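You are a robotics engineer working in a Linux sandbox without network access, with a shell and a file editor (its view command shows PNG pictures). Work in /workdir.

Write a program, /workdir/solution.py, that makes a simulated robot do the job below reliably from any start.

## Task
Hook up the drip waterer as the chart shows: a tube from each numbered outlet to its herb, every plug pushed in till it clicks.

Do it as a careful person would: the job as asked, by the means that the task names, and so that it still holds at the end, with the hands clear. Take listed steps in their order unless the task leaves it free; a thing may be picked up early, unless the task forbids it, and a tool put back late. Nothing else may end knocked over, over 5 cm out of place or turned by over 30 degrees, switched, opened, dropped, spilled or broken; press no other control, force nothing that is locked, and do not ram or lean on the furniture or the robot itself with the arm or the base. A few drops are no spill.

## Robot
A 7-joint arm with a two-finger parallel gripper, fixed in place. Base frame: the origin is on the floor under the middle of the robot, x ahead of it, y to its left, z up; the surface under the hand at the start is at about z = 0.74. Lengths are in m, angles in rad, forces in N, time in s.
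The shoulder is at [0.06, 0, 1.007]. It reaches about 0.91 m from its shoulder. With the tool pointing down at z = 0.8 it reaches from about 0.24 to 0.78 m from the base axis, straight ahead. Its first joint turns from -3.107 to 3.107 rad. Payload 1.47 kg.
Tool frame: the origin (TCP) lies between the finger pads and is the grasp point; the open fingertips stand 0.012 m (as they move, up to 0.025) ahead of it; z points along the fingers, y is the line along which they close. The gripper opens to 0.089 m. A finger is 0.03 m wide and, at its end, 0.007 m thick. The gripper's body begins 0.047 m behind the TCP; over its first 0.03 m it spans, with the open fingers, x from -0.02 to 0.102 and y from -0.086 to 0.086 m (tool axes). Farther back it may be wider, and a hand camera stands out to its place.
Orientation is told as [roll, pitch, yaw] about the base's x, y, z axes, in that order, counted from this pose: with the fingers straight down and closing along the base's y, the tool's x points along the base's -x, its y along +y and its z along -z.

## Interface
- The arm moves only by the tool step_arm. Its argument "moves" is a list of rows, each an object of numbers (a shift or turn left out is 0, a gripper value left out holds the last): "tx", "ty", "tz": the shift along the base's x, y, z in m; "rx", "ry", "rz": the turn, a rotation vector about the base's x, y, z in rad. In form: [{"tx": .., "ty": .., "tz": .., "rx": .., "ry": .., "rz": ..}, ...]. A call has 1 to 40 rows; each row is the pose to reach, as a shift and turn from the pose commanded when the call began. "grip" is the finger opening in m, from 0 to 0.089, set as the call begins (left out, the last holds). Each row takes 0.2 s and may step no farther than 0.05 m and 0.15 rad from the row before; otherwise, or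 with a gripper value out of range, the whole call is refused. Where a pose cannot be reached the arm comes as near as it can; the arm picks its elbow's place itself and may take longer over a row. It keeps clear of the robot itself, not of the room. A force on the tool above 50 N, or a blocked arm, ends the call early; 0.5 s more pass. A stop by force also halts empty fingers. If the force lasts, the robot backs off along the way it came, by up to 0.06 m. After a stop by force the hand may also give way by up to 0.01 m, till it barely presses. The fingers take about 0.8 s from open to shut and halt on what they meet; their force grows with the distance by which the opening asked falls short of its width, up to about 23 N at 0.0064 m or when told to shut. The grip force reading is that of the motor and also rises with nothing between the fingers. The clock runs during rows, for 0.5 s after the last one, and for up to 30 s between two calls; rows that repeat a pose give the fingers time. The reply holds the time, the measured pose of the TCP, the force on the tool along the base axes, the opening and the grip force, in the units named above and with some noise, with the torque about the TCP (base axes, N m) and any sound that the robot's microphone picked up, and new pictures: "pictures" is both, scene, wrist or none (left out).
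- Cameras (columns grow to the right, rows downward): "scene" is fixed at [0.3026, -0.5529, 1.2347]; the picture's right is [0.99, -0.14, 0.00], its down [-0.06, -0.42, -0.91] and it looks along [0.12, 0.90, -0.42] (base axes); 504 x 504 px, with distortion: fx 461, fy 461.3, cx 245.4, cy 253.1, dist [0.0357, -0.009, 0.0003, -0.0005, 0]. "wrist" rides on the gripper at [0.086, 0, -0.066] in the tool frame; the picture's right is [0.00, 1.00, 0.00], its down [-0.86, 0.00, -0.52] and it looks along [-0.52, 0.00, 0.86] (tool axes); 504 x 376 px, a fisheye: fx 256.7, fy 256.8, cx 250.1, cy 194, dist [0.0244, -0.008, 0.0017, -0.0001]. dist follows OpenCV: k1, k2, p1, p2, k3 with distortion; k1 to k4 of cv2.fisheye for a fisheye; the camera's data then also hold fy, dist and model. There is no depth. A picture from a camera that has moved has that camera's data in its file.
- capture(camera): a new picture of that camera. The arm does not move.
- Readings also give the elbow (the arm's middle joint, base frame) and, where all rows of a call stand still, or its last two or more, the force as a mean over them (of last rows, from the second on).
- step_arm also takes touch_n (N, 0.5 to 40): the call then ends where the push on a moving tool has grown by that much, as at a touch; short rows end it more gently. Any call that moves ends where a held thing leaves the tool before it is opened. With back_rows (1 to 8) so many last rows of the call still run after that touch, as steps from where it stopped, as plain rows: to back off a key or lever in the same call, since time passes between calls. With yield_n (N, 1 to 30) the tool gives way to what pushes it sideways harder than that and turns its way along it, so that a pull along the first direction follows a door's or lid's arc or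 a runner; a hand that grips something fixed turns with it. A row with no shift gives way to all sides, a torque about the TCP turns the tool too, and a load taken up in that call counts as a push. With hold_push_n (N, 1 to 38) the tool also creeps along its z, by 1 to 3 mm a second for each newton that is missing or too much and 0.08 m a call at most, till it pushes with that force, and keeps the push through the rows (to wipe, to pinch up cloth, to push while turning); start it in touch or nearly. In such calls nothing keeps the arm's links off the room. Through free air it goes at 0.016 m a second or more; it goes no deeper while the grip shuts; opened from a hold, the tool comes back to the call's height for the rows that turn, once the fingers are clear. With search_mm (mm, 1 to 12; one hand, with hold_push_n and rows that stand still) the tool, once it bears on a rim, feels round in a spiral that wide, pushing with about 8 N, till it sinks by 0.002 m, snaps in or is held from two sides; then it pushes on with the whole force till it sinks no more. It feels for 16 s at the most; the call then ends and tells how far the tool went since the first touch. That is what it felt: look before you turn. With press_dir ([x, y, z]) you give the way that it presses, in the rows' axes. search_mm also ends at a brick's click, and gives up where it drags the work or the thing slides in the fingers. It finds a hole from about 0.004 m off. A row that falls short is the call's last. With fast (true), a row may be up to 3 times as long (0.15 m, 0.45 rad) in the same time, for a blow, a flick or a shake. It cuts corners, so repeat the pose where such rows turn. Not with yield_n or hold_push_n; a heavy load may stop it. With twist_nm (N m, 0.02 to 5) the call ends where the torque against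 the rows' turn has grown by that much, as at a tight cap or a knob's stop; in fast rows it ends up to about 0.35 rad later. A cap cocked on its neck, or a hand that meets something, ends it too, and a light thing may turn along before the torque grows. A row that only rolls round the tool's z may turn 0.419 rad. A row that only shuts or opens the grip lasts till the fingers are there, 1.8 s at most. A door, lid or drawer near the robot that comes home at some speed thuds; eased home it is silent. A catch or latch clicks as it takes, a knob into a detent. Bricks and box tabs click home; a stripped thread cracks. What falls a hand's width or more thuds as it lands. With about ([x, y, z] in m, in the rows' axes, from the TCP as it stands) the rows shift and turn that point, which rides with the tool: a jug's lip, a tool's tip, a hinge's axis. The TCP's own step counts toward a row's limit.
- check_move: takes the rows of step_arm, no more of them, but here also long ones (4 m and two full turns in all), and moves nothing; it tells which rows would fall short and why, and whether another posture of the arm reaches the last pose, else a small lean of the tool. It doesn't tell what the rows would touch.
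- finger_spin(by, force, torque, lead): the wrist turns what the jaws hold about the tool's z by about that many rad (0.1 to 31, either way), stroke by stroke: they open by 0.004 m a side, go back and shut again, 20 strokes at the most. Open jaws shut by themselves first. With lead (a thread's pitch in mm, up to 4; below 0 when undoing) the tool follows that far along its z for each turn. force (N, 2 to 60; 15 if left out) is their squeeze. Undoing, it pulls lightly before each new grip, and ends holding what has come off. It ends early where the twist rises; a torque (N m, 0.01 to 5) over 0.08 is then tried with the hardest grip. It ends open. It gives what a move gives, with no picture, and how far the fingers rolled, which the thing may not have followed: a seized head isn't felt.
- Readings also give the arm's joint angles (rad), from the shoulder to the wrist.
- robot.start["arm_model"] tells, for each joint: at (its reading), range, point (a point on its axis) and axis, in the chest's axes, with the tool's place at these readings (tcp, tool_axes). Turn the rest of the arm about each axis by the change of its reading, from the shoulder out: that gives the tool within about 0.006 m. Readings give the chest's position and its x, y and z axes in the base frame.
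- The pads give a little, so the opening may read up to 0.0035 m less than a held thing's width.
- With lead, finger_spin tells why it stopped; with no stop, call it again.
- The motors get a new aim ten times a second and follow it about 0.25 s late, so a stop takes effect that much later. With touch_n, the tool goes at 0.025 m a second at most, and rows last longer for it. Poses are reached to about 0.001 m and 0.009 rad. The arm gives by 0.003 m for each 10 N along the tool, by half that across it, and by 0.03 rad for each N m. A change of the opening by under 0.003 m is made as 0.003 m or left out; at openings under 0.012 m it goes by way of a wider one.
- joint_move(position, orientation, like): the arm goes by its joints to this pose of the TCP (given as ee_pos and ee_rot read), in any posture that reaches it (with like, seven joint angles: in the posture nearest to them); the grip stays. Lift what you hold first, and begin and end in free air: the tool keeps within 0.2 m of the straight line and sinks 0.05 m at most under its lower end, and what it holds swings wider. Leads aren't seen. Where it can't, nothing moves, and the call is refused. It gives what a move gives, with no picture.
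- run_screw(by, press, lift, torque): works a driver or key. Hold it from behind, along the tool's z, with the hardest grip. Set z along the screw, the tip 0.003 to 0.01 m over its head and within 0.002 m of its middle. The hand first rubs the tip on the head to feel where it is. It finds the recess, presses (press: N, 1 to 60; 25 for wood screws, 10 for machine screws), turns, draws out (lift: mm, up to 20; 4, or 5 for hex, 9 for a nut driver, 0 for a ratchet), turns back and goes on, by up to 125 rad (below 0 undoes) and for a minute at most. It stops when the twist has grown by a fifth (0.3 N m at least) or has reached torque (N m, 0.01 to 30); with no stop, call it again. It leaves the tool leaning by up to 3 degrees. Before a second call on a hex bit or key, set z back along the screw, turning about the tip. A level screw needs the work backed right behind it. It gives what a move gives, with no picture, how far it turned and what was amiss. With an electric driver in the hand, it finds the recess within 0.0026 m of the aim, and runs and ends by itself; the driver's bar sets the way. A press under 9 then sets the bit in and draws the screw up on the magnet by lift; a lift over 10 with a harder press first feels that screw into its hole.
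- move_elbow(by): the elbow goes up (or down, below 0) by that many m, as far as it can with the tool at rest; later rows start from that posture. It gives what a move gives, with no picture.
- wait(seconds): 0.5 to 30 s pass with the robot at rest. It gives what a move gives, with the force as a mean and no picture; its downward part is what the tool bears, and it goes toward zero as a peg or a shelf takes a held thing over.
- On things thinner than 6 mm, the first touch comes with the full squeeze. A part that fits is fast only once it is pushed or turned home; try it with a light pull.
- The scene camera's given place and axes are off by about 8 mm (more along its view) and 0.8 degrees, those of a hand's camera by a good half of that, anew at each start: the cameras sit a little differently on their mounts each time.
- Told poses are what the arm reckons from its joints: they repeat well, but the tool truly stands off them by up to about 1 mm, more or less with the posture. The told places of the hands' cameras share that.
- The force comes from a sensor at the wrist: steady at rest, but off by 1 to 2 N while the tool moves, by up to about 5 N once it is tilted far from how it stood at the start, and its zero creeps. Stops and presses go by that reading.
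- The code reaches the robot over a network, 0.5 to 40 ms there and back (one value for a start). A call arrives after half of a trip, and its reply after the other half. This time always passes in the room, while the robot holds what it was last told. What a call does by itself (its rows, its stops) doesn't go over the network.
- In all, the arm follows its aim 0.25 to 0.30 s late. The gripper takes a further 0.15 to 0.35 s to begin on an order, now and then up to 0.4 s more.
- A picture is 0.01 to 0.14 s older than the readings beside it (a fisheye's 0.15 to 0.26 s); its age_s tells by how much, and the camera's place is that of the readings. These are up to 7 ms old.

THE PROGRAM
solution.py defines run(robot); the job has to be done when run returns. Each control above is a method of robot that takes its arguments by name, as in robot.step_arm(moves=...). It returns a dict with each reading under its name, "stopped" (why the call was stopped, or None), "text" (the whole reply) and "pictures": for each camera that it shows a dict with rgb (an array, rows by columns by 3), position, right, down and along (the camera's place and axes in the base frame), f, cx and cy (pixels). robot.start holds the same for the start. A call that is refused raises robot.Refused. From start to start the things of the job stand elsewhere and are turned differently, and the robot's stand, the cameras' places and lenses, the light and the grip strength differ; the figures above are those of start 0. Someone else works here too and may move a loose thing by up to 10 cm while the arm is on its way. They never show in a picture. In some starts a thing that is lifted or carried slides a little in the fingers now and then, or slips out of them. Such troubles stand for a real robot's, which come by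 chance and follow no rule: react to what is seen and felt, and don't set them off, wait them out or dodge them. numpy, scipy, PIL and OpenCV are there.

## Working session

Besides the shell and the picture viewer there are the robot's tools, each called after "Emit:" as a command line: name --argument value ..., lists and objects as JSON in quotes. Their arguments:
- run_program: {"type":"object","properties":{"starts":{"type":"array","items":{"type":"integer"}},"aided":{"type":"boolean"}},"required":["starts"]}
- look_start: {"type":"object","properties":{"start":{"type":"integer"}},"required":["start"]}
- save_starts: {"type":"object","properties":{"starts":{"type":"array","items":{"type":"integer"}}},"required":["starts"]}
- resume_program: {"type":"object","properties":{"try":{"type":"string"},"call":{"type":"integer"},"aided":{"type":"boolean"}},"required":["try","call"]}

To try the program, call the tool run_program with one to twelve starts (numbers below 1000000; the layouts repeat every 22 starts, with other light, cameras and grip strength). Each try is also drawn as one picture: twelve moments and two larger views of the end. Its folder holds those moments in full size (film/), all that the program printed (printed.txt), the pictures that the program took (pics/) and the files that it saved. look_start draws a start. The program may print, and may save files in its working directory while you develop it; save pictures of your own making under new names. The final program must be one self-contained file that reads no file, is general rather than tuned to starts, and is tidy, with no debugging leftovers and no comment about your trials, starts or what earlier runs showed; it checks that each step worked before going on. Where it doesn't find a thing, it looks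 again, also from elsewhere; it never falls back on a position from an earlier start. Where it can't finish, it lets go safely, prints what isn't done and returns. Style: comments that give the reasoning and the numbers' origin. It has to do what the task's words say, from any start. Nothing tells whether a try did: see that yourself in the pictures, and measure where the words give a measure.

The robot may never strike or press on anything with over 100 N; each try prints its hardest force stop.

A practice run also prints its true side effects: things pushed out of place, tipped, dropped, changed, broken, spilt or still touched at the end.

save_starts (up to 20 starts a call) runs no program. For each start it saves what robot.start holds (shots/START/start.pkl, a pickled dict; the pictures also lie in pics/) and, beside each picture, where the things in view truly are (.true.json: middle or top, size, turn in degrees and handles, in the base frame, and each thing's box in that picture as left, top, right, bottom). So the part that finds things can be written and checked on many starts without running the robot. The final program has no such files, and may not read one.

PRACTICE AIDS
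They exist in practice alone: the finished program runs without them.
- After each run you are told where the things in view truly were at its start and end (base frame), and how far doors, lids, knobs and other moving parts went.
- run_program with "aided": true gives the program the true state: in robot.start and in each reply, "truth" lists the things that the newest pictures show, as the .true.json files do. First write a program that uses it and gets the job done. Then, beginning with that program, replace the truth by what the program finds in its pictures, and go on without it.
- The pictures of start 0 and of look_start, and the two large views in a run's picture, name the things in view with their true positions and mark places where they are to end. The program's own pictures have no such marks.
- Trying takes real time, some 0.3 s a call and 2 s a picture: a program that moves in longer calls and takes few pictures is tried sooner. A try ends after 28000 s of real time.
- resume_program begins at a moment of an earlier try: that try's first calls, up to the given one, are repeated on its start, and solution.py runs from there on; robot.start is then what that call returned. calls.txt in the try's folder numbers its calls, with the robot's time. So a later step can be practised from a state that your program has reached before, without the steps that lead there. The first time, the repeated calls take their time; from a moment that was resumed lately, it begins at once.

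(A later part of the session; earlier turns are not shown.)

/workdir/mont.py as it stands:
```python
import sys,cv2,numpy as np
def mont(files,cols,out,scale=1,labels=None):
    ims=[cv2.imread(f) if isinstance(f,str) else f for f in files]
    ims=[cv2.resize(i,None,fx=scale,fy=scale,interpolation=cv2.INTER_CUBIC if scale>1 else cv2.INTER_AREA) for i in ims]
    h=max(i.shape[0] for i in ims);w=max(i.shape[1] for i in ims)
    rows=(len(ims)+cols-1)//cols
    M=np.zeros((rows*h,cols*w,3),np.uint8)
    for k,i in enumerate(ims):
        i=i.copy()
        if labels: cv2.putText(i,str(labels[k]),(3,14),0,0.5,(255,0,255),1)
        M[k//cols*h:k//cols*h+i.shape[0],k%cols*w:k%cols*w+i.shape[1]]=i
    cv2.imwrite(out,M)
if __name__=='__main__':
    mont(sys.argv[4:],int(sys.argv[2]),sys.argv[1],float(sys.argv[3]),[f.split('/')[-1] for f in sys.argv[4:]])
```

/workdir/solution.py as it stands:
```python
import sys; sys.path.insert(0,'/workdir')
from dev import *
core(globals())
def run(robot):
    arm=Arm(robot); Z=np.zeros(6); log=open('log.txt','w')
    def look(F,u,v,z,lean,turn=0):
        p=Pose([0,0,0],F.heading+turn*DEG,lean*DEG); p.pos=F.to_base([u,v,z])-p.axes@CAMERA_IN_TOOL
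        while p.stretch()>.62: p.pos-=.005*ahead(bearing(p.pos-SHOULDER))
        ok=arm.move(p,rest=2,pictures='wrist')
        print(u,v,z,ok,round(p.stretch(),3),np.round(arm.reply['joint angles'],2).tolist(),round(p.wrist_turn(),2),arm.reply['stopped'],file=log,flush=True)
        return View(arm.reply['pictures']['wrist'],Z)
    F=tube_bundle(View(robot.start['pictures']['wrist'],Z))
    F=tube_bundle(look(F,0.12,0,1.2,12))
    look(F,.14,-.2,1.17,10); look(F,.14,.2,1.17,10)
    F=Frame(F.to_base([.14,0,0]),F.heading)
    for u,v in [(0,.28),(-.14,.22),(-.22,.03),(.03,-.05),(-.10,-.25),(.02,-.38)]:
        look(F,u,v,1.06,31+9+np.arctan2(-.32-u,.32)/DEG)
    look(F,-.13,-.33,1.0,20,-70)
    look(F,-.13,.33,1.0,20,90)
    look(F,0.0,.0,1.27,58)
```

View /workdir/v/a.png

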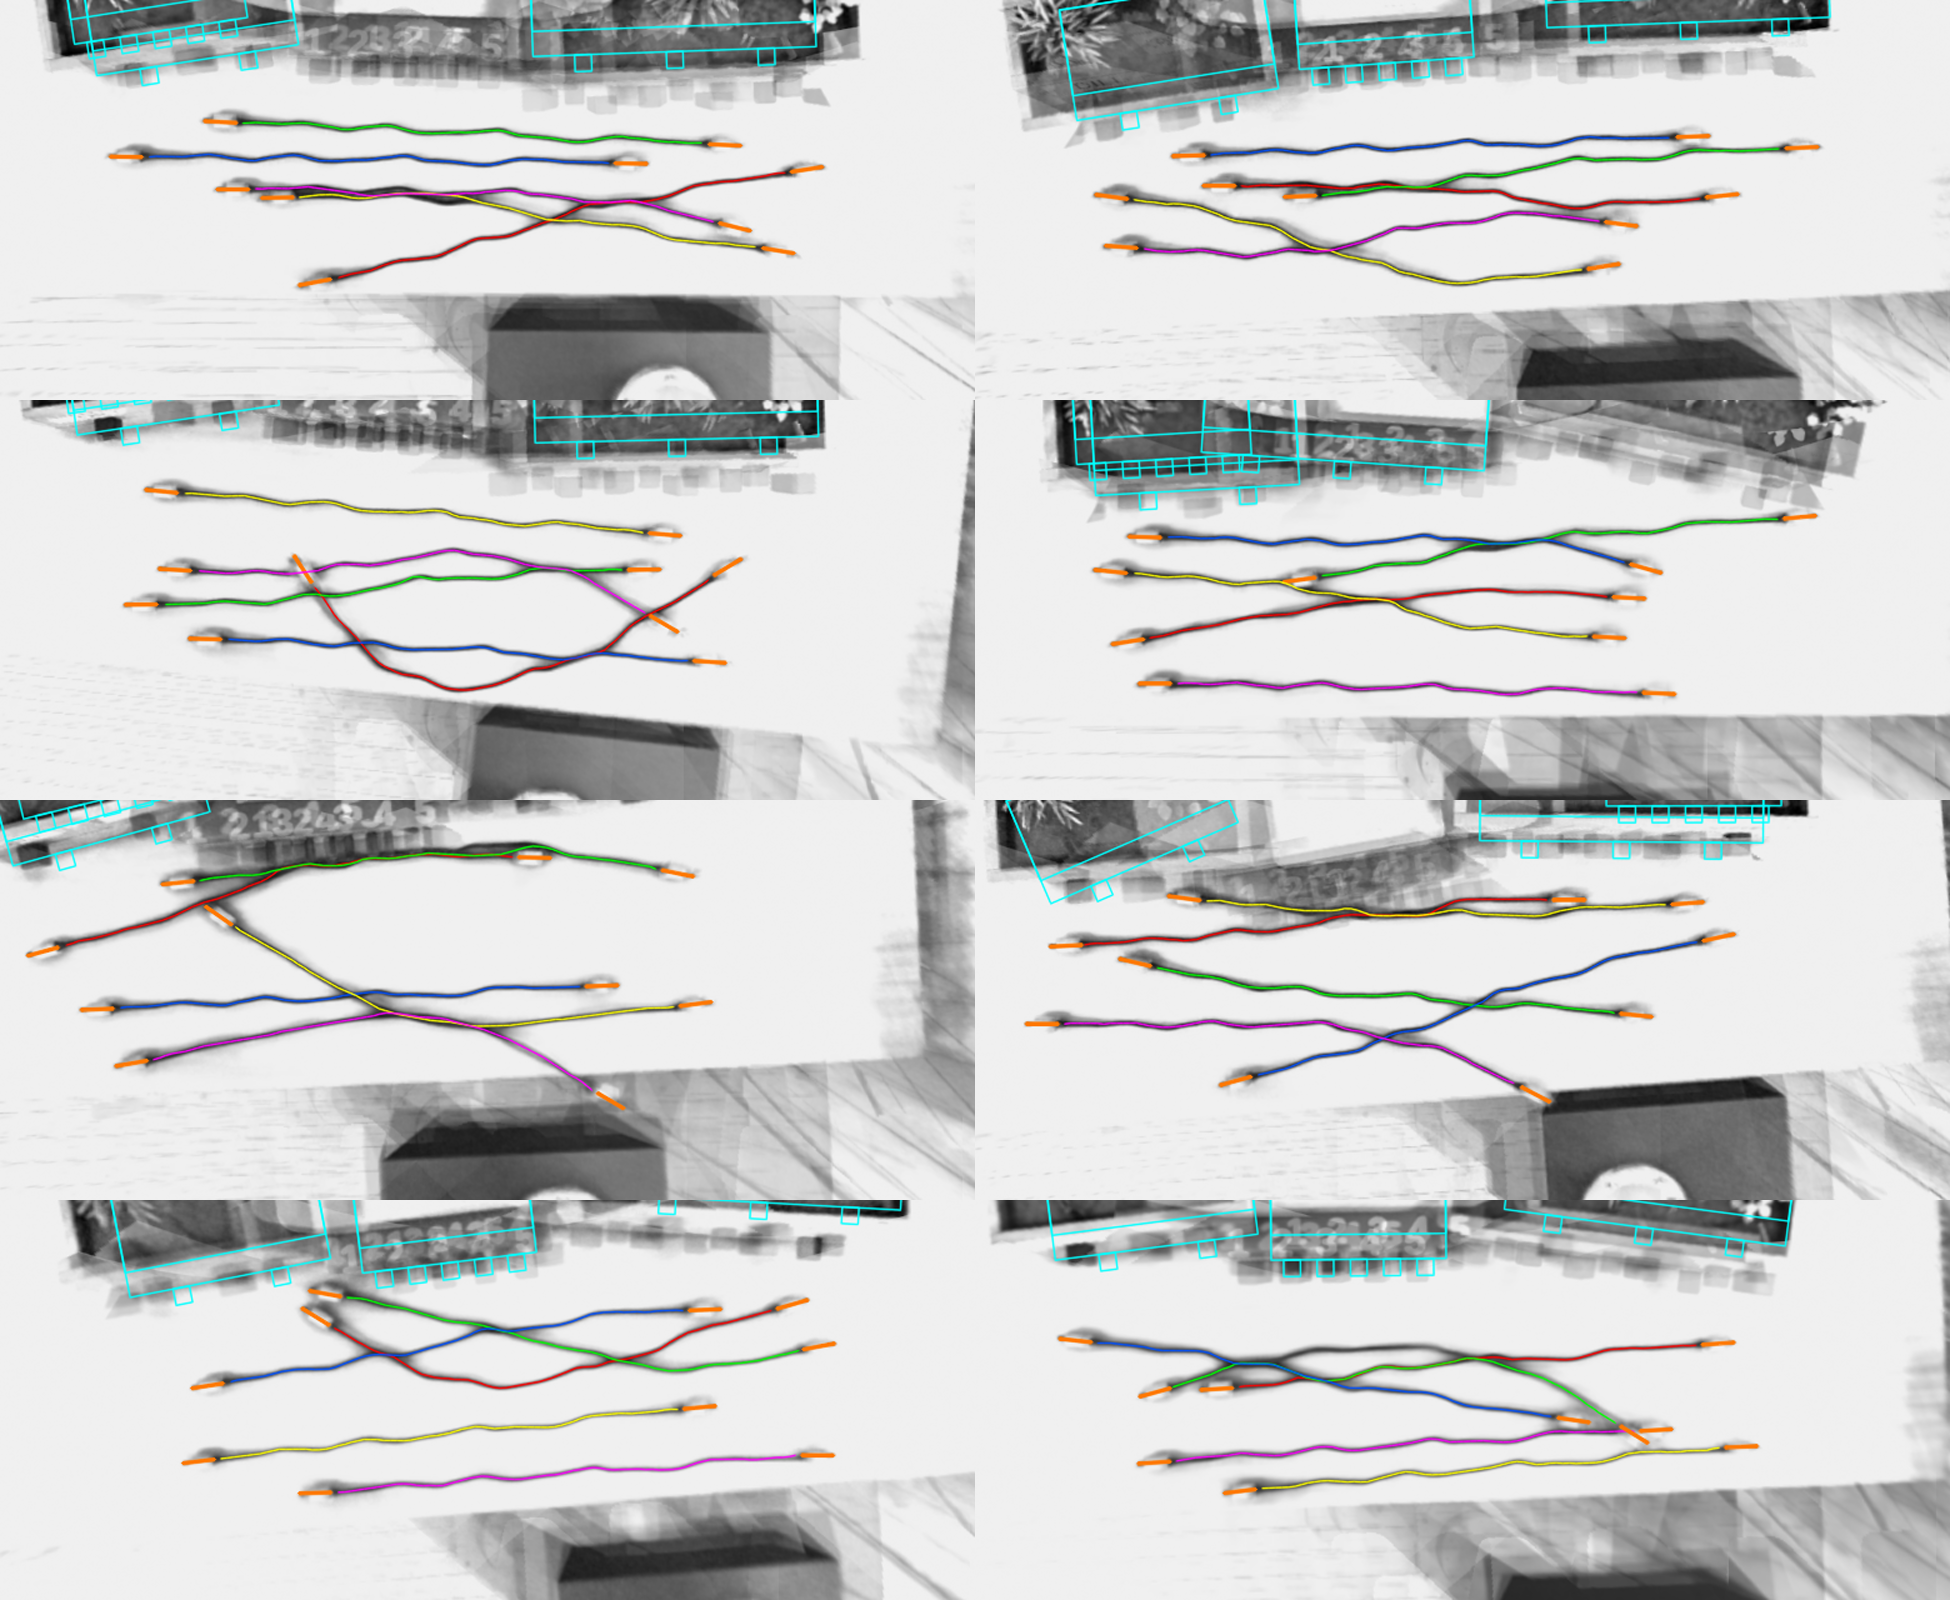

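```bash
cd /workdir; ls; wc -l src/*.py dev.py solution.py; ls runs | head -80
```

```text
__pycache__
cal0.npy
dev.py
lib0.py
mont.py
pics
runs
shots
solution.py
src
start0
t1.py
t2.py
t3.py
t4.py
t5.py
t6.py
v
  158 src/a_base.py
  169 src/b_view.py
  195 src/c_plugs.py
  127 src/d_boxes.py
  107 src/e_tubes.py
   38 dev.py
   20 solution.py
  814 total
003_start4
004_start0
005_start0
006_start0
007_start0
008_start0
009_start0
010_start0
011_start0
012_start0
013_start22
013_start23
013_start24
013_start25
013_start26
013_start27
013_start28
013_start29
013_start30
013_start31
013_start32
014_start33
014_start34
014_start35
014_start36
014_start37
014_start38
014_start39
014_start40
014_start41
014_start42
014_start43
```

```bash
cd /workdir; cat src/a_base.py src/b_view.py dev.py solution.py
```

```text
import itertools

import cv2
import numpy as np
from scipy import ndimage
from scipy.optimize import least_squares, linear_sum_assignment
from scipy.spatial import cKDTree
from scipy.spatial.transform import Rotation

TABLE = 0.74
SHOULDER = np.array([0.06, 0.0, 1.007])
UP = np.array([0.0, 0.0, 1.0])
DEG = np.pi / 180
CAMERA_IN_TOOL = np.array([0.086, 0.0, -0.066])
WIDE_OPEN = 0.089

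PLUG_R = 0.0075
BODY = 0.026
STEM = 0.011
COLLAR = 0.008
TUBE_R = 0.00275
TUBE_LENGTH = 0.556
SOCKET_Z = TABLE + 0.0617
CUBE = 0.020


def ahead(heading):
    return np.array([np.cos(heading), np.sin(heading), 0.0])


def left_of(heading):
    return ahead(heading + np.pi / 2)


def wrap(angle):
    return (angle + np.pi) % (2 * np.pi) - np.pi


def bearing(vector):
    return np.arctan2(vector[..., 1], vector[..., 0])


def norm(vectors):
    return np.linalg.norm(vectors, axis=-1)


def at_height(point, z):
    return np.array([point[0], point[1], z])


# ---------------------------------------------------------------- the arm

FINGERS_DOWN = np.diag([1.0, -1.0, -1.0])


def attitude(heading, lean=0.0, roll=0.0):
    """Tool axes with the camera ahead along `heading`, the hand leaning back and rolled to the right."""
    return Rotation.from_euler('ZXY', [heading, roll, -lean]).as_matrix() @ FINGERS_DOWN


def tool_axes(reply):
    return Rotation.from_euler('xyz', reply['ee_rot']).as_matrix() @ np.diag([-1.0, 1.0, -1.0])


class Pose:
    def __init__(self, pos, heading, lean=0.0, roll=0.0):
        self.pos, self.heading, self.lean, self.roll = np.array(pos, float), heading, lean, roll

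    @property
    def axes(self):
        return attitude(self.heading, self.lean, self.roll)

    def shifted(self, shift):
        return Pose(self.pos + shift, self.heading, self.lean, self.roll)

    def at_height(self, z):
        return Pose(at_height(self.pos, z), self.heading, self.lean, self.roll)

    def wrist_turn(self):
        """About the reading of the last joint, which is 0 with the camera facing away from the base."""
        return wrap(bearing(self.pos - SHOULDER) - self.heading)

    def stretch(self):
        """Shoulder to wrist centre, which sits 0.247 behind the TCP and 0.076 to the side (arm model)."""
        z = self.axes[:, 2]
        out = self.pos - 0.247 * z - SHOULDER
        side = out - z * (out @ z)
        return norm(out - 0.076 * side / norm(side))


class Arm:
    def __init__(self, robot):
        self.robot, self.reply = robot, robot.start

    @property
    def pos(self):
        return np.array(self.reply['ee_pos'])

    @property
    def axes(self):
        return tool_axes(self.reply)

    @property
    def pose(self):
        heading, roll, pitch = Rotation.from_matrix(self.axes @ FINGERS_DOWN).as_euler('ZXY')
        return Pose(self.pos, heading, -pitch, roll)

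    @property
    def force(self):
        return np.array(self.reply.get('mean force') or self.reply['wrist_force'])

    @property
    def opening(self):
        return self.reply['opening']

    def step(self, rows, **options):
        keys = ('tx', 'ty', 'tz', 'rx', 'ry', 'rz')
        self.reply = self.robot.step_arm(moves=[dict(zip(keys, map(float, row))) for row in rows], **options)
        return self.reply

    def shift(self, shift, rows=1, rest=0, **options):
        return self.step([np.asarray(shift) * min(i + 1, rows) / rows for i in range(rows + rest)], **options)

    def line_to(self, goal, start, turn, pace):
        """Poses from start to goal. The heading goes the way round that keeps the last joint off its stops."""
        swing = wrap(bearing(goal.pos - SHOULDER) - bearing(start.pos - SHOULDER))
        yaw = wrap(goal.heading - start.heading)
        yaw += 2 * np.pi * np.round((turn + swing - yaw - goal.wrist_turn()) / (2 * np.pi))
        change = np.array([yaw, goal.lean - start.lean, goal.roll - start.roll])
        count = int(max(1, np.ceil(norm(goal.pos - start.pos) / pace), np.ceil(np.abs(change).sum() / (3 * pace))))
        return [Pose(start.pos + (goal.pos - start.pos) * t, *([start.heading, start.lean, start.roll] + change * t))
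                for t in np.arange(1, count + 1) / count]

    def path(self, goals, pace):
        start = self.pose
        joint = self.reply['joint angles'][6]
        turn, poses = joint + wrap(start.wrist_turn() - joint), []
        for goal in goals:
            poses += self.line_to(goal, start, turn, pace)
            start, turn = goal, goal.wrist_turn()
        return poses

    def rows_for(self, poses):
        pos, axes = self.pos, self.axes
        return [np.r_[p.pos - pos, Rotation.from_matrix(p.axes @ axes.T).as_rotvec()] for p in poses]

    def move(self, *goals, pace=0.045, rest=0, **options):
        """Goes through the goals in straight lines; True if it got to the last one."""
        poses = self.path(goals, pace)
        while poses:
            part, poses = poses[:20], poses[20:]
            if poses:
                self.step(self.rows_for(part), **{k: v for k, v in options.items() if k != 'pictures'})
            else:
                self.step(self.rows_for(part + part[-1:] * rest), **options)
            if self.reply['stopped'] or norm(self.pos - part[-1].pos) > 0.004:
                return False
        return True


# ---------------------------------------------------------------- pictures

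class View:
    """A picture of the hand camera. `mount` (turn, shift) corrects the camera's told place."""

    def __init__(self, reply, mount):
        picture = reply['pictures']['wrist']
        self.rgb, self.opening = np.asarray(picture['rgb'], np.float32), reply['opening']
        self.tool_pos, self.tool_axes = np.array(reply['ee_pos']), tool_axes(reply)
        u, _, vt = np.linalg.svd(np.array([picture['right'], picture['down'], picture['along']]).T)
        self.told_axes, self.told_pos = u @ vt, np.array(picture['position'], float)
        self.focal = np.array([picture['f'], picture['fy']])
        self.centre = np.array([picture['cx'], picture['cy']])
        self.dist = np.array(picture['dist'])
        self.remount(mount)
        self.measure_colours()

    def measure_colours(self):
        """Colours are judged against the table's wood in the same picture, which cancels exposure and cast."""
        r, g, b = np.moveaxis(self.rgb, -1, 0)
        woody = (r > 1.03 * g) & (r < 1.45 * g) & (r > 1.25 * b) & (r > 50)
        self.wood = np.median(self.rgb[woody], axis=0) if woody.sum() > 500 else np.array([140.0, 115.0, 80.0])
        weights = np.array([0.299, 0.587, 0.114])
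        self.light = (self.rgb @ weights / (self.wood @ weights)).astype(np.float32)
        per_metre = self.focal[0] / max(self.pos[2] - TABLE, 0.1)
        soft = cv2.GaussianBlur(self.light, (0, 0), 0.6)
        ground = cv2.morphologyEx(soft, cv2.MORPH_CLOSE, disc(int(0.028 * per_metre)))
        # A tube shows a quarter of the brightness around it, its shadow two thirds.
        self.dark = np.clip((0.66 - self.light / np.maximum(ground, 0.05)) / 0.42, 0, 1)
        red = cv2.GaussianBlur((r / self.wood[0] - g / self.wood[1]).astype(np.float32), (0, 0), 0.6)
        level = cv2.morphologyEx(np.maximum(red, 0), cv2.MORPH_OPEN, disc(int(0.034 * per_metre)))
        self.orange = np.clip((red - level) / 0.35, 0, 1.5)
        self.seen = self.clear_of_hand()
        self.lit = self.seen * np.clip((ground - 0.25) / 0.2, 0.05, 1)

    def clear_of_hand(self):
        """1 where the picture shows the room, 0 on the fingers, the palm and the lens's black corners."""
        rows, columns = np.indices(self.light.shape)
        mask = (np.hypot(columns - self.centre[0], rows - self.centre[1]) < 272) & (rows < 345)
        mask = mask.astype(np.uint8)
        half = self.opening / 2
        for side in (-1, 1):
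            corners = [[x, side * y, z] for x in (-0.015, 0.015) for y, z in
                       ((half, 0.02), (half + 0.012, 0.02), (half, -0.02), (0.075, -0.045))]
            hull = cv2.convexHull(self.project_tool(corners).astype(np.int32))
            cv2.fillConvexPoly(mask, hull, 0)
            cv2.polylines(mask, [hull], True, 0, 16)
        mask[:2], mask[:, :2], mask[:, -2:] = 0, 0, 0
        return mask.astype(np.float32)

    def remount(self, mount):
        self.axes = self.told_axes @ Rotation.from_rotvec(mount[:3]).as_matrix()
        self.pos = self.told_pos + self.told_axes @ mount[3:]

    def spread(self, angle):
        k, a2 = self.dist, angle * angle
        return 1 + a2 * (k[0] + a2 * (k[1] + a2 * (k[2] + a2 * k[3])))

    def project(self, points):
        q = (points - self.pos) @ self.axes
        off = np.hypot(q[..., 0], q[..., 1]) + 1e-12
        angle = np.arctan2(off, q[..., 2])
        return q[..., :2] * (angle * self.spread(np.minimum(angle, 1.5)) / off)[..., None] * self.focal + self.centre

    def project_tool(self, points):
        return self.project(self.tool_pos + np.asarray(points) @ self.tool_axes.T)

    def ray(self, pixels):
        m = (np.asarray(pixels, float) - self.centre) / self.focal
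        off = norm(m) + 1e-12
        angle = off
        for _ in range(6):
            angle = off / self.spread(angle)
        return np.concatenate([m * (np.sin(angle) / off)[..., None], np.cos(angle)[..., None]], -1) @ self.axes.T

    def on_level(self, pixels, z):
        ray = self.ray(pixels)
        return self.pos + ray * ((z - self.pos[2]) / np.minimum(ray[..., 2], -1e-3))[..., None]

    def sample(self, image, points):
        """Values of an image of this view at points of the room; 0 outside the picture."""
        pixels = self.project(points).astype(np.float32)
        flat = pixels.reshape(-1, 2)
        padded = np.zeros((-(-len(flat) // 1024) * 1024, 2), np.float32)
        padded[:len(flat)] = flat
        values = cv2.remap(image, padded.reshape(-1, 1024, 2), None, cv2.INTER_LINEAR)
        return values.reshape(len(padded), *image.shape[2:])[:len(flat)].reshape(pixels.shape[:-1] + image.shape[2:])


class Frame:
    """A level frame: u ahead along `heading`, v to its left, z as in the base frame."""

    def __init__(self, origin, heading):
        self.origin, self.heading = at_height(origin, 0.0), heading
        self.axes = np.array([ahead(heading), left_of(heading), UP])

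    def to_base(self, local):
        return self.origin + np.asarray(local, float) @ self.axes

    def to_local(self, points):
        return (np.asarray(points) - self.origin) @ self.axes.T

    def grid(self, us, vs, z):
        u, v = np.meshgrid(us, vs, indexing='ij')
        return self.to_base(np.stack([u, v, np.full_like(u, z)], -1))


def disc(width):
    return cv2.getStructuringElement(cv2.MORPH_ELLIPSE, (width | 1, width | 1))


class Survey:
    """Several views laid over one another at any height: things at that height coincide, others smear out."""
    STEP = 0.0015
    CORNER = np.array([-0.48, -0.80])
    SHAPE = (490, 1000)
    PITCH = 1 / 280     # of the straightened pictures, in metres aside per metre down

    def __init__(self, views, frame):
        self.views, self.frame, self.layers = views, frame, []
        for view in views:
            rays = frame.grid(np.arange(-400, 400) * self.PITCH, np.arange(-520, 520) * self.PITCH, -1.0) - frame.origin
            pixels = view.project(view.pos + rays).astype(np.float32)
            readable = view.lit * (1 - 0.9 * np.minimum(view.orange, 1))
            features = dict(orange=(view.orange, view.seen), light=(np.minimum(view.light, 0.8), view.seen),
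                            dark=(view.dark, readable), no_tube=((1 - view.dark) ** 2, readable))
            self.layers.append({name: cv2.remap(np.dstack([value * weight, weight]), pixels, None, cv2.INTER_LINEAR)
                                for name, (value, weight) in features.items()})

    def level(self, name, z):
        """Mean of a feature over the views that see it, and the number of those views."""
        total = np.zeros(self.SHAPE + (2,), np.float32)
        for view, layers in zip(self.views, self.layers):
            u, v, height = self.frame.to_local(view.pos)
            scale = 1 / ((height - z) * self.PITCH)
            warp = np.array([[self.STEP * scale, 0, (self.CORNER[1] - v) * scale + 520],
                             [0, self.STEP * scale, (self.CORNER[0] - u) * scale + 400]])
            total += cv2.warpAffine(layers[name], warp, self.SHAPE[::-1], flags=cv2.INTER_LINEAR | cv2.WARP_INVERSE_MAP)
        return total[..., 0] / np.maximum(total[..., 1], 1e-3), total[..., 1]

    def point(self, cell, z):
        uv = self.CORNER + np.asarray(cell) * self.STEP
        return self.frame.to_base(np.concatenate([uv, np.full(uv.shape[:-1] + (1,), z)], -1))

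    def cell(self, points):
        return (self.frame.to_local(points)[..., :2] - self.CORNER) / self.STEP


def tube_bundle(view):
    """Frame at the middle of the tubes that one picture shows, facing across them and away from the robot."""
    step = 0.0025
    span = np.arange(-0.6, 0.6, step)
    points = Frame(view.pos, 0.0).grid(span, span, TABLE + TUBE_R)
    rgb = view.sample(view.rgb, points)
    # Closing wipes out whatever is thin and dark; a tube is such a line with yellow-brown wood all round.
    ground = cv2.morphologyEx(rgb, cv2.MORPH_CLOSE, disc(9))
    wood = (ground[..., 0] > 1.3 * ground[..., 2]) & (ground[..., 0] > ground[..., 1]) & (ground[..., 0] > 70)
    line = (rgb[..., 0] < 0.55 * ground[..., 0]) & ndimage.binary_erosion(wood, iterations=2)
    labels, _ = ndimage.label(line, np.ones((3, 3)))
    line &= np.bincount(labels.ravel())[labels] > 100
    if line.sum() < 400:
        return None
    soft = cv2.GaussianBlur(line.astype(np.float32), (0, 0), 1.5)
    gx, gy = np.gradient(soft)
    heading = 0.5 * np.arctan2(2 * (gx * gy).sum(), (gx * gx - gy * gy).sum())
    middle = np.median(points[line], axis=0)
    return Frame(middle, heading if ahead(heading) @ (middle - SHOULDER) > 0 else wrap(heading + np.pi))
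import glob,json,pickle,os,sys,cv2,numpy as np
from mont import mont
def build():
    return ''.join(open(f).read() for f in sorted(glob.glob('/workdir/src/*.py')))
def load(f):
    p=json.load(open(f.replace('.png','.json'))); p['rgb']=cv2.imread(f)[...,::-1].copy(); return p
def core(g):
    open('/tmp/core_%d.py'%os.getpid(),'w').write(build()); exec(compile(build(),'/tmp/core_%d.py'%os.getpid(),'exec'),g)
def truth_plugs(s):
    P=[]
    for k in (s%22,s%22+22,s%22+44):
        for c in('wrist','scene'):
            f=f'/workdir/shots/{k}/pics/000_{c}.true.json'
            if os.path.exists(f):
                for t in json.load(open(f))['things']:
                    if t['name']=='tube plug' and all(np.linalg.norm(np.array(t['centre'])-p)>.004 for p in P): P.append(np.array(t['centre']))
    return np.array(P)
def fake(f,opening=.0888):
    """reply for a saved picture; the tool pose from the start's camera-in-tool"""
    from scipy.spatial.transform import Rotation as Ro
    d=os.path.dirname(f); p=load(f); p0=json.load(open(d+'/000_wrist.json'))
    ax=lambda p:np.array([p['right'],p['down'],p['along']]).T
    R0=np.diag([-1.,1,-1]); s=int(d.split('start')[1].split('/')[0])
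    r=pickle.load(open(f'/workdir/shots/{s}/start.pkl','rb')); Rt=Ro.from_euler('xyz',r['ee_rot']).as_matrix()@R0
    C=Rt.T@ax(p0); t=(np.array(p0['position'])-r['ee_pos'])@Rt
    R=Ro.from_matrix(ax(p)@C.T).as_matrix()
    return dict(pictures=dict(wrist=p),opening=opening,ee_pos=np.array(p['position'])-R@t,ee_rot=Ro.from_matrix(R@R0).as_euler('xyz'))
def draw(S,boxes,P,name='light',z=.7428):
    M=S.level(name,z)[0]; M=cv2.cvtColor(np.clip(M*300,0,255).astype(np.uint8),cv2.COLOR_GRAY2BGR)
    c=lambda p:(S.cell(np.array(p))[...,::-1]*16).astype(np.int32)
    for b in boxes:
        if b.frame:
            for lo,hi in b.blocks(): cv2.polylines(M,[c(b.frame.to_base([[lo[0],lo[1],0],[lo[0],hi[1],0],[hi[0],hi[1],0],[hi[0],lo[1],0]]))],True,(255,255,0),1,16,4)
    cols=[(0,0,255),(0,255,0),(255,80,0),(0,255,255),(255,0,255)]; k=0
    for i,p in enumerate(P):
        cv2.line(M,tuple(c(p.centre-p.axis*.013)),tuple(c(p.centre+p.axis*.024)),(0,120,255),2,16,4)
        if p.mate is not None and p.mate in P[i:]: cv2.polylines(M,[c(p.tube)],False,cols[k%5],1,16,4); k+=1
    return M[::-1,::-1][110:430,120:900].copy()
import sys; sys.path.insert(0,'/workdir')
from dev import *
core(globals())
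def run(robot):
    arm=Arm(robot); Z=np.zeros(6); log=open('log.txt','w')
    def look(F,u,v,z,lean,turn=0):
        p=Pose([0,0,0],F.heading+turn*DEG,lean*DEG); p.pos=F.to_base([u,v,z])-p.axes@CAMERA_IN_TOOL
        while p.stretch()>.62: p.pos-=.005*ahead(bearing(p.pos-SHOULDER))
        ok=arm.move(p,rest=2,pictures='wrist')
        print(u,v,z,ok,round(p.stretch(),3),np.round(arm.reply['joint angles'],2).tolist(),round(p.wrist_turn(),2),arm.reply['stopped'],file=log,flush=True)
        return View(arm.reply['pictures']['wrist'],Z)
    F=tube_bundle(View(robot.start['pictures']['wrist'],Z))
    F=tube_bundle(look(F,0.12,0,1.2,12))
    look(F,.14,-.2,1.17,10); look(F,.14,.2,1.17,10)
    F=Frame(F.to_base([.14,0,0]),F.heading)
    for u,v in [(0,.28),(-.14,.22),(-.22,.03),(.03,-.05),(-.10,-.25),(.02,-.38)]:
        look(F,u,v,1.06,31+9+np.arctan2(-.32-u,.32)/DEG)
    look(F,-.13,-.33,1.0,20,-70)
    look(F,-.13,.33,1.0,20,90)
    look(F,0.0,.0,1.27,58)
```

```bash
cd /workdir; cat src/c_plugs.py src/d_boxes.py
```

```text
# ---------------------------------------------------------------- plugs

class Plug:
    """Centre of the orange body and the way its stem points."""

    def __init__(self, centre, heading, pitch=0.0):
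        self.centre, self.heading, self.pitch = np.array(centre, float), heading, pitch
        self.socket = None      # the socket it sits in
        self.mate = None        # the plug at the other end of its tube
        self.tube = None        # points of that tube, from this end on

    @property
    def axis(self):
        return ahead(self.heading) * np.cos(self.pitch) + UP * np.sin(self.pitch)

    @property
    def shoulder(self):
        return self.centre + self.axis * BODY / 2

    @property
    def rear(self):
        return self.centre - self.axis * (BODY / 2 + COLLAR)

    def reversed(self):
        return Plug(self.centre, wrap(self.heading + np.pi), -self.pitch)


def rod_cover(rays, eye, plug, first, last, radius, blur):
    """How much of each pixel a rod along the plug's axis covers; it runs from `first` to `last` on that axis."""
    axis, to_eye = plug.axis, eye - plug.centre
    cos = rays @ axis
    sin = np.sqrt(np.maximum(1 - cos * cos, 1e-3))
    beside = np.cross(axis, rays) @ to_eye / sin
    along = (to_eye @ axis - cos * (rays @ to_eye)) / (sin * sin)
    end_face = np.sqrt(np.maximum(radius ** 2 - beside ** 2, 1e-8)) * np.abs(cos) / sin
    inside = ((last - first) / 2 + end_face - np.abs(along - (first + last) / 2)) * sin
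    return (1 + np.tanh((radius - np.abs(beside)) / blur)) * (1 + np.tanh(inside / blur)) / 4


def patch_around(view, point, radius):
    """Rows and columns of the clear pixels within `radius` of a point, as seen from the camera."""
    size = radius * view.focal[0] / norm(point - view.pos)
    column, row = view.project(point)
    span = np.arange(-int(size) - 1, int(size) + 2)
    rows, columns = (a.ravel() for a in np.meshgrid(span + int(row), span + int(column)))
    near = ((np.hypot(columns - column, rows - row) < size) & (rows >= 0) & (columns >= 0)
            & (rows < view.seen.shape[0]) & (columns < view.seen.shape[1]))
    rows, columns = rows[near], columns[near]
    clear = view.seen[rows, columns] > 0.5
    return rows[clear], columns[clear], clear.sum() / (np.pi * size * size)


def fit_plug(views, guess, others=()):
    """Fits the plug's outline to the pictures; also returns how much of that outline is orange."""
    patches = []
    for view in views:
        rows, columns, share = patch_around(view, guess.centre, 0.028)
        if share > 0.7 and norm(guess.centre - view.pos) < 0.62:
            rays = view.ray(np.c_[columns, rows])
            blur = 1.1 * norm(guess.centre - view.pos) / view.focal[0]
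            free = np.ones(len(rays))
            for other in others:
                if norm(other.centre - guess.centre) < 0.05:
                    free *= 1 - rod_cover(rays, view.pos, other, -BODY / 2 - blur, BODY / 2 + blur, PLUG_R + blur, blur)
            orange = view.orange[rows, columns]
            full = max(np.percentile(orange, 92), 0.5)
            patches.append((view.pos, rays, blur, free, np.minimum(orange / full, 1), view.dark[rows, columns]))
    if not patches:
        return guess, 0.0

    def outlines(x):
        plug = Plug(x[:3], x[3], x[4])
        for eye, rays, blur, free, orange, dark in patches:
            body = rod_cover(rays, eye, plug, -BODY / 2, BODY / 2, PLUG_R, blur)
            near = np.sign((eye - plug.centre) @ plug.axis)
            ends = [rod_cover(rays, eye, plug, *sorted([s * BODY / 2, s * (BODY / 2 + STEM)]), 0.003, blur)
                    for s in (near, -near)]
            yield body * (1 - ends[0]), np.maximum(ends[0], ends[1]) * (1 - body), free, orange, dark

    def misfit(x):
        parts = [np.r_[(body - orange) * free, 0.7 * ends * (1 - dark) * free]
                 for body, ends, free, orange, dark in outlines(x)]
        # Where the pictures don't say otherwise, a plug keeps its height and lies level.
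        return np.concatenate(parts + [[(x[2] - guess.centre[2]) * 60, x[4] * 4]])

    start = np.r_[guess.centre, guess.heading, guess.pitch]
    x = least_squares(misfit, start, x_scale=[0.001] * 3 + [0.05] * 2, max_nfev=15, xtol=1e-4, ftol=1e-3).x
    shares = [(body * orange * free).sum() / max((body * free).sum(), 1) for body, _, free, orange, _ in outlines(x)]
    return Plug(x[:3], wrap(x[3]), x[4]), float(np.median(shares))


def find_plugs(survey, barred=lambda point: False, known=(), most=10):
    """Loose plugs on and near the table: orange bars with a dark piece at each end."""
    views, span = survey.views, np.arange(-17, 18) * survey.STEP
    i, j = np.meshgrid(span, span, indexing='ij')
    turns, body_kernels, end_kernels = np.arange(12) * np.pi / 12, [], []
    for turn in turns:
        along, beside = np.abs(i * np.cos(turn) + j * np.sin(turn)), np.abs(j * np.cos(turn) - i * np.sin(turn))
        body = (along < 0.012) & (beside < 0.006)
        flank = (along < 0.012) & (beside > 0.010) & (beside < 0.016)
        ends = (along > 0.015) & (along < 0.023) & (beside < 0.003)
        body_kernels.append((body / body.sum() - 0.5 * flank / flank.sum() - 0.5 * ends / ends.sum()).ravel())
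        end_kernels.append(0.3 * (ends / ends.sum()).ravel())
    candidates = []
    for lift in (0, -0.022, 0.022, 0.047, 0.075, 0.105):
        z = TABLE + PLUG_R + lift
        (orange, count), (dark, _) = survey.level('orange', z), survey.level('dark', z)
        orange = np.minimum(orange, 1)
        spots = np.argwhere(((cv2.blur(orange, (7, 7)) > 0.4) & (count > 1.2))[17:-17, 17:-17])
        windows = [np.lib.stride_tricks.sliding_window_view(m, i.shape)[tuple(spots.T)].reshape(len(spots), i.size)
                   for m in (orange, dark)]
        scores = windows[0] @ np.array(body_kernels).T + windows[1] @ np.array(end_kernels).T
        best = np.zeros(orange.shape)
        best[tuple(spots.T)] = scores.max(1)
        for k in np.nonzero((scores.max(1) > 0.35) & (best == ndimage.maximum_filter(best, 7))[tuple(spots.T)])[0]:
            guess = Plug(survey.point(spots[k] + 17, z), survey.frame.heading + turns[scores[k].argmax()])
            candidates.append((scores[k].max() + 0.1 * (lift == 0), guess))
    plugs = []
    for _, guess in sorted(candidates, key=lambda c: -c[0])[:80]:
        taken = list(known) + plugs
        if len(plugs) < most and not barred(guess.centre) and unexplained_orange(views, guess, taken) > 0.35:
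            plug, share = fit_plug(views, guess, taken)
            if share > 0.55 and not barred(plug.centre) and all(norm(plug.centre - p.centre) > 0.011 for p in taken):
                plugs.append(plug)
    return plugs


def unexplained_orange(views, guess, plugs):
    """Orange along a guessed plug that the plugs already found don't account for."""
    points = guess.centre + np.linspace(-0.01, 0.01, 5)[:, None] * guess.axis
    shares = []
    for view in views:
        if view.sample(view.seen, points).min() > 0.5:
            rays = (points - view.pos) / norm(points - view.pos)[:, None]
            orange = np.minimum(view.sample(view.orange, points), 1)
            for plug in plugs:
                orange = orange * (1 - rod_cover(rays, view.pos, plug, -0.015, 0.015, 0.0095, 0.001))
            shares.append(orange.mean())
    return np.median(shares) if shares else 0.0


def fingertip_corners(view, side):
    half = view.opening / 2
    return view.project_tool([[x, side * y, 0.012] for x in (-0.015, 0.015) for y in (half, half + 0.007)])


def fingertip_extents(views):
    """How far the open fingers reach in the picture: up, inward and between. They alone are dark in every view."""
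    bright = cv2.resize(np.percentile([v.light for v in views], 85, axis=0), None, fx=4, fy=4,
                        interpolation=cv2.INTER_CUBIC)
    extents = []
    for side in (-1, 1):
        corners = fingertip_corners(views[0], side)
        (left, top), (right, bottom) = ((corners.min(0) - 25) * 4).astype(int), ((corners.max(0) + 12) * 4).astype(int)
        window = bright[top:bottom, left:right]
        labels, _ = ndimage.label(window < (np.percentile(window, 5) + np.percentile(window, 70)) / 2)
        rows, columns = np.nonzero(labels == 1 + np.argmax(np.bincount(labels.ravel())[1:]))
        pixels = (np.c_[columns + left, rows + top] + 0.5) / 4 - 0.5
        ways = np.array([[0.0, -1.0], [-side, 0.0], [-side * 0.94, -0.34]])
        extents.append((side, ways, (pixels @ ways.T).max(0)))
    return extents


def calibrate(views, plugs, mount):
    """The camera's true place on the hand: the one at which all views agree about where the plugs are."""
    lone = [p for p in plugs if all(q is p or norm(q.centre - p.centre) > 0.035 for q in plugs)]
    centres = np.array([p.centre for p in lone])
    sightings = []
    for view in views:
        for k, centre in enumerate(centres):
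            rows, columns, share = patch_around(view, centre, 0.026)
            way = centre - view.pos
            if share > 0.9 and -way[2] > 0.62 * norm(way):
                orange = view.orange[rows, columns]
                weight = np.clip(orange / max(np.percentile(orange, 92), 0.5) - 0.25, 0, 0.5)
                if weight.sum() > 0.05 * len(rows):
                    sightings.append((view, k, np.c_[columns, rows].T @ weight / weight.sum()))
    extents = fingertip_extents(views)

    def misfit(x):
        points = x[6:].reshape(-1, 3)
        for view in views:
            view.remount(x[:6])
        errors = [(view.project(points[k]) - pixel) / 0.4 for view, k, pixel in sightings]
        errors += [((fingertip_corners(views[0], side) @ ways.T).max(0) - extent) / 0.5
                   for side, ways, extent in extents]
        # The mount is told to about 0.5 degrees and 5 mm; most plugs lie flat on the table.
        return np.concatenate(errors + [x[:3] / (0.5 * DEG), x[3:6] / 0.005, (points[:, 2] - TABLE - PLUG_R) / 0.0005])

    x = least_squares(misfit, np.r_[mount, centres.ravel()], loss='soft_l1', x_scale=0.001, max_nfev=30).x
    for view in views:
        view.remount(x[:6])
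    return x[:6]


# ---------------------------------------------------------------- the waterer and the herb boxes

class Socket:
    def __init__(self, box, offset):
        self.box, self.offset = box, offset
        self.name = None
        self.plugged = False

    @property
    def mouth(self):
        return self.box.frame.to_base([0, self.offset, SOCKET_Z])

    @property
    def heading(self):
        return self.box.frame.heading

    def seated_plug(self):
        plug = Plug(self.mouth - ahead(self.heading) * BODY / 2, self.heading)
        plug.socket = self
        return plug


class Box:
    """A row of sockets on a body. The frame lies in the middle of the mouths and faces into them."""

    def __init__(self, name, count, spacing, width, depth, front_top, top):
        self.name, self.width, self.depth, self.front_top, self.top = name, width, depth, front_top, top
        self.sockets = [Socket(self, ((count - 1) / 2 - k) * spacing) for k in range(count)]     # left to right
        self.offsets = np.array([socket.offset for socket in self.sockets])
        self.frame = None

    def blocks(self):
        """Lowest and highest corner of the blocks that make up the box, in its own frame."""
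        half = self.width / 2
        return ([([CUBE, -half, TABLE], [self.depth, half, self.front_top]),
                 ([0.05, -half, TABLE], [self.depth, half, self.top])]
                + [([0, v - CUBE / 2, SOCKET_Z - CUBE / 2], [CUBE, v + CUBE / 2, SOCKET_Z + CUBE / 2]) for v in self.offsets])

    def distance(self, points):
        local = self.frame.to_local(points)
        return np.min([norm(np.maximum(np.maximum(low - local, local - high), 0)) for low, high in self.blocks()], axis=0)


def make_boxes():
    return [Box('waterer', 5, 0.04, 0.21, 0.184, TABLE + 0.090, TABLE + 0.140),
            Box('long herb box', 3, 0.11, 0.34, 0.154, TABLE + 0.102, TABLE + 0.160),
            Box('short herb box', 2, 0.12, 0.245, 0.154, TABLE + 0.102, TABLE + 0.160)]


def cube_contrast(views, frame, offsets, shifts):
    """Brightness step across the outline of the black socket cubes, for each shift (u, v, turn) of the frame."""
    along = np.array([-0.006, -0.003, 0.0, 0.003, 0.006])
    total, count = np.zeros(len(shifts)), 0
    cos, sin = np.cos(shifts[:, 2:]), np.sin(shifts[:, 2:])
    for view in views:
        eye = frame.to_local(view.pos)
        gap = max(0.0007, 1.3 * (eye[2] - SOCKET_Z) / view.focal[0])
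        pairs = []
        for v, normal in itertools.product(offsets, np.array([[-1.0, 0, 0], [0, 1, 0], [0, -1, 0]])):
            edge = np.array([CUBE / 2, v, SOCKET_Z]) + normal * CUBE / 2
            if norm((eye - edge)[:2]) < 1.1 * (eye[2] - SOCKET_Z):
                # A face that is turned toward the camera ends at its lower edge.
                edge = edge + UP * CUBE / 2 * (-1 if (eye - edge) @ normal > 0 else 1)
                points = edge + along[:, None] * np.cross(normal, UP)
                pairs += list(np.stack([points - normal * gap, points + normal * gap], 1))
        if pairs:
            u, v, z = np.reshape(pairs, (-1, 3)).T
            points = frame.to_base(np.stack([u * cos - v * sin + shifts[:, :1], u * sin + v * cos + shifts[:, 1:2],
                                             z + 0 * cos], -1))
            light, seen = np.moveaxis(view.sample(np.dstack([np.minimum(view.light, 0.8), view.seen]), points), -1, 0)
            clear = seen.reshape(len(shifts), -1, 2).mean((0, 2)) > 0.9
            total += (light[:, 1::2] - light[:, ::2]) @ clear
            count += clear.sum()
    return total / max(count, 1)


def settle_frame(views, frame, offsets, reach, turn):
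    """Shifts and turns a box's frame until its cubes' outline fits; returns it with the contrast found."""
    for _ in range(3):
        steps = np.linspace(-1, 1, 9)
        shifts = np.array(list(itertools.product(steps * reach, steps * reach, steps * turn if turn else [0.0])))
        contrast = cube_contrast(views, frame, offsets, shifts)
        best = np.argmax(contrast - 1e-3 * norm(shifts / [reach, reach, turn or 1]))
        frame = Frame(frame.to_base([*shifts[best, :2], 0]), frame.heading + shifts[best, 2])
        reach, turn = reach / 3, turn / 3
    return frame, contrast[best]


def find_boxes(survey, boxes):
    """Places each box by its row of black cubes; False if one of them isn't to be seen."""
    light, count = survey.level('light', SOCKET_Z + CUBE / 2)
    light[count < 0.7] = 0.3
    i, j = np.abs(np.meshgrid(*[np.arange(-14, 15) * survey.STEP] * 2, indexing='ij'))
    core = (i < 0.007) & (j < 0.007)
    flank = (i < 0.007) & (j > 0.014)
    front = (np.arange(-14, 15)[:, None] * survey.STEP < -0.014) & (j < 0.012)
    inside = cv2.filter2D(light, -1, core / core.sum())
    cubes = cv2.filter2D(light, -1, 0.6 * flank / flank.sum() + 0.4 * front / front.sum()) - inside
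    cubes = np.clip(cubes - 2 * np.maximum(inside - 0.3, 0), 0, 0.4)
    peaks = survey.point(np.argwhere((cubes > 0.12) & (cubes == ndimage.maximum_filter(cubes, 9))), 0.0)
    cubes = ndimage.maximum_filter(cubes, 3)
    found = []
    for box in boxes:
        frames = [Frame(peak - ahead(heading) * CUBE / 2 - left_of(heading) * offset, heading)
                  for peak in peaks for offset in box.offsets[[0, -1]]
                  for heading in survey.frame.heading + np.arange(-40, 41, 2) * DEG]
        if not frames:
            return False
        centres = np.array([f.to_base([[CUBE / 2, v, SOCKET_Z] for v in box.offsets]) for f in frames])
        strength = ndimage.map_coordinates(cubes, np.moveaxis(survey.cell(centres), -1, 0), order=1)
        for other in found:
            strength *= other.distance(centres) > 0.008
        score = strength.mean(1) + strength.min(1)
        tried = []
        for k in np.argsort(-score)[:200]:
            if len(tried) < 3 and score[k] > 0.6 * score.max() and all(norm(frames[k].origin - f.origin) > 0.01 for f, _ in tried):
                frame, contrast = settle_frame(survey.views, frames[k], box.offsets, 0.006, 4 * DEG)
                tried.append((frame, contrast + score[k]))
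        frame, quality = max(tried, key=lambda t: t[1], default=(None, 0))
        box.quality = [round(float(t[1]), 2) for t in tried]
        if quality < 0.4:
            return False
        box.frame = frame
        found.append(box)
    return True
```

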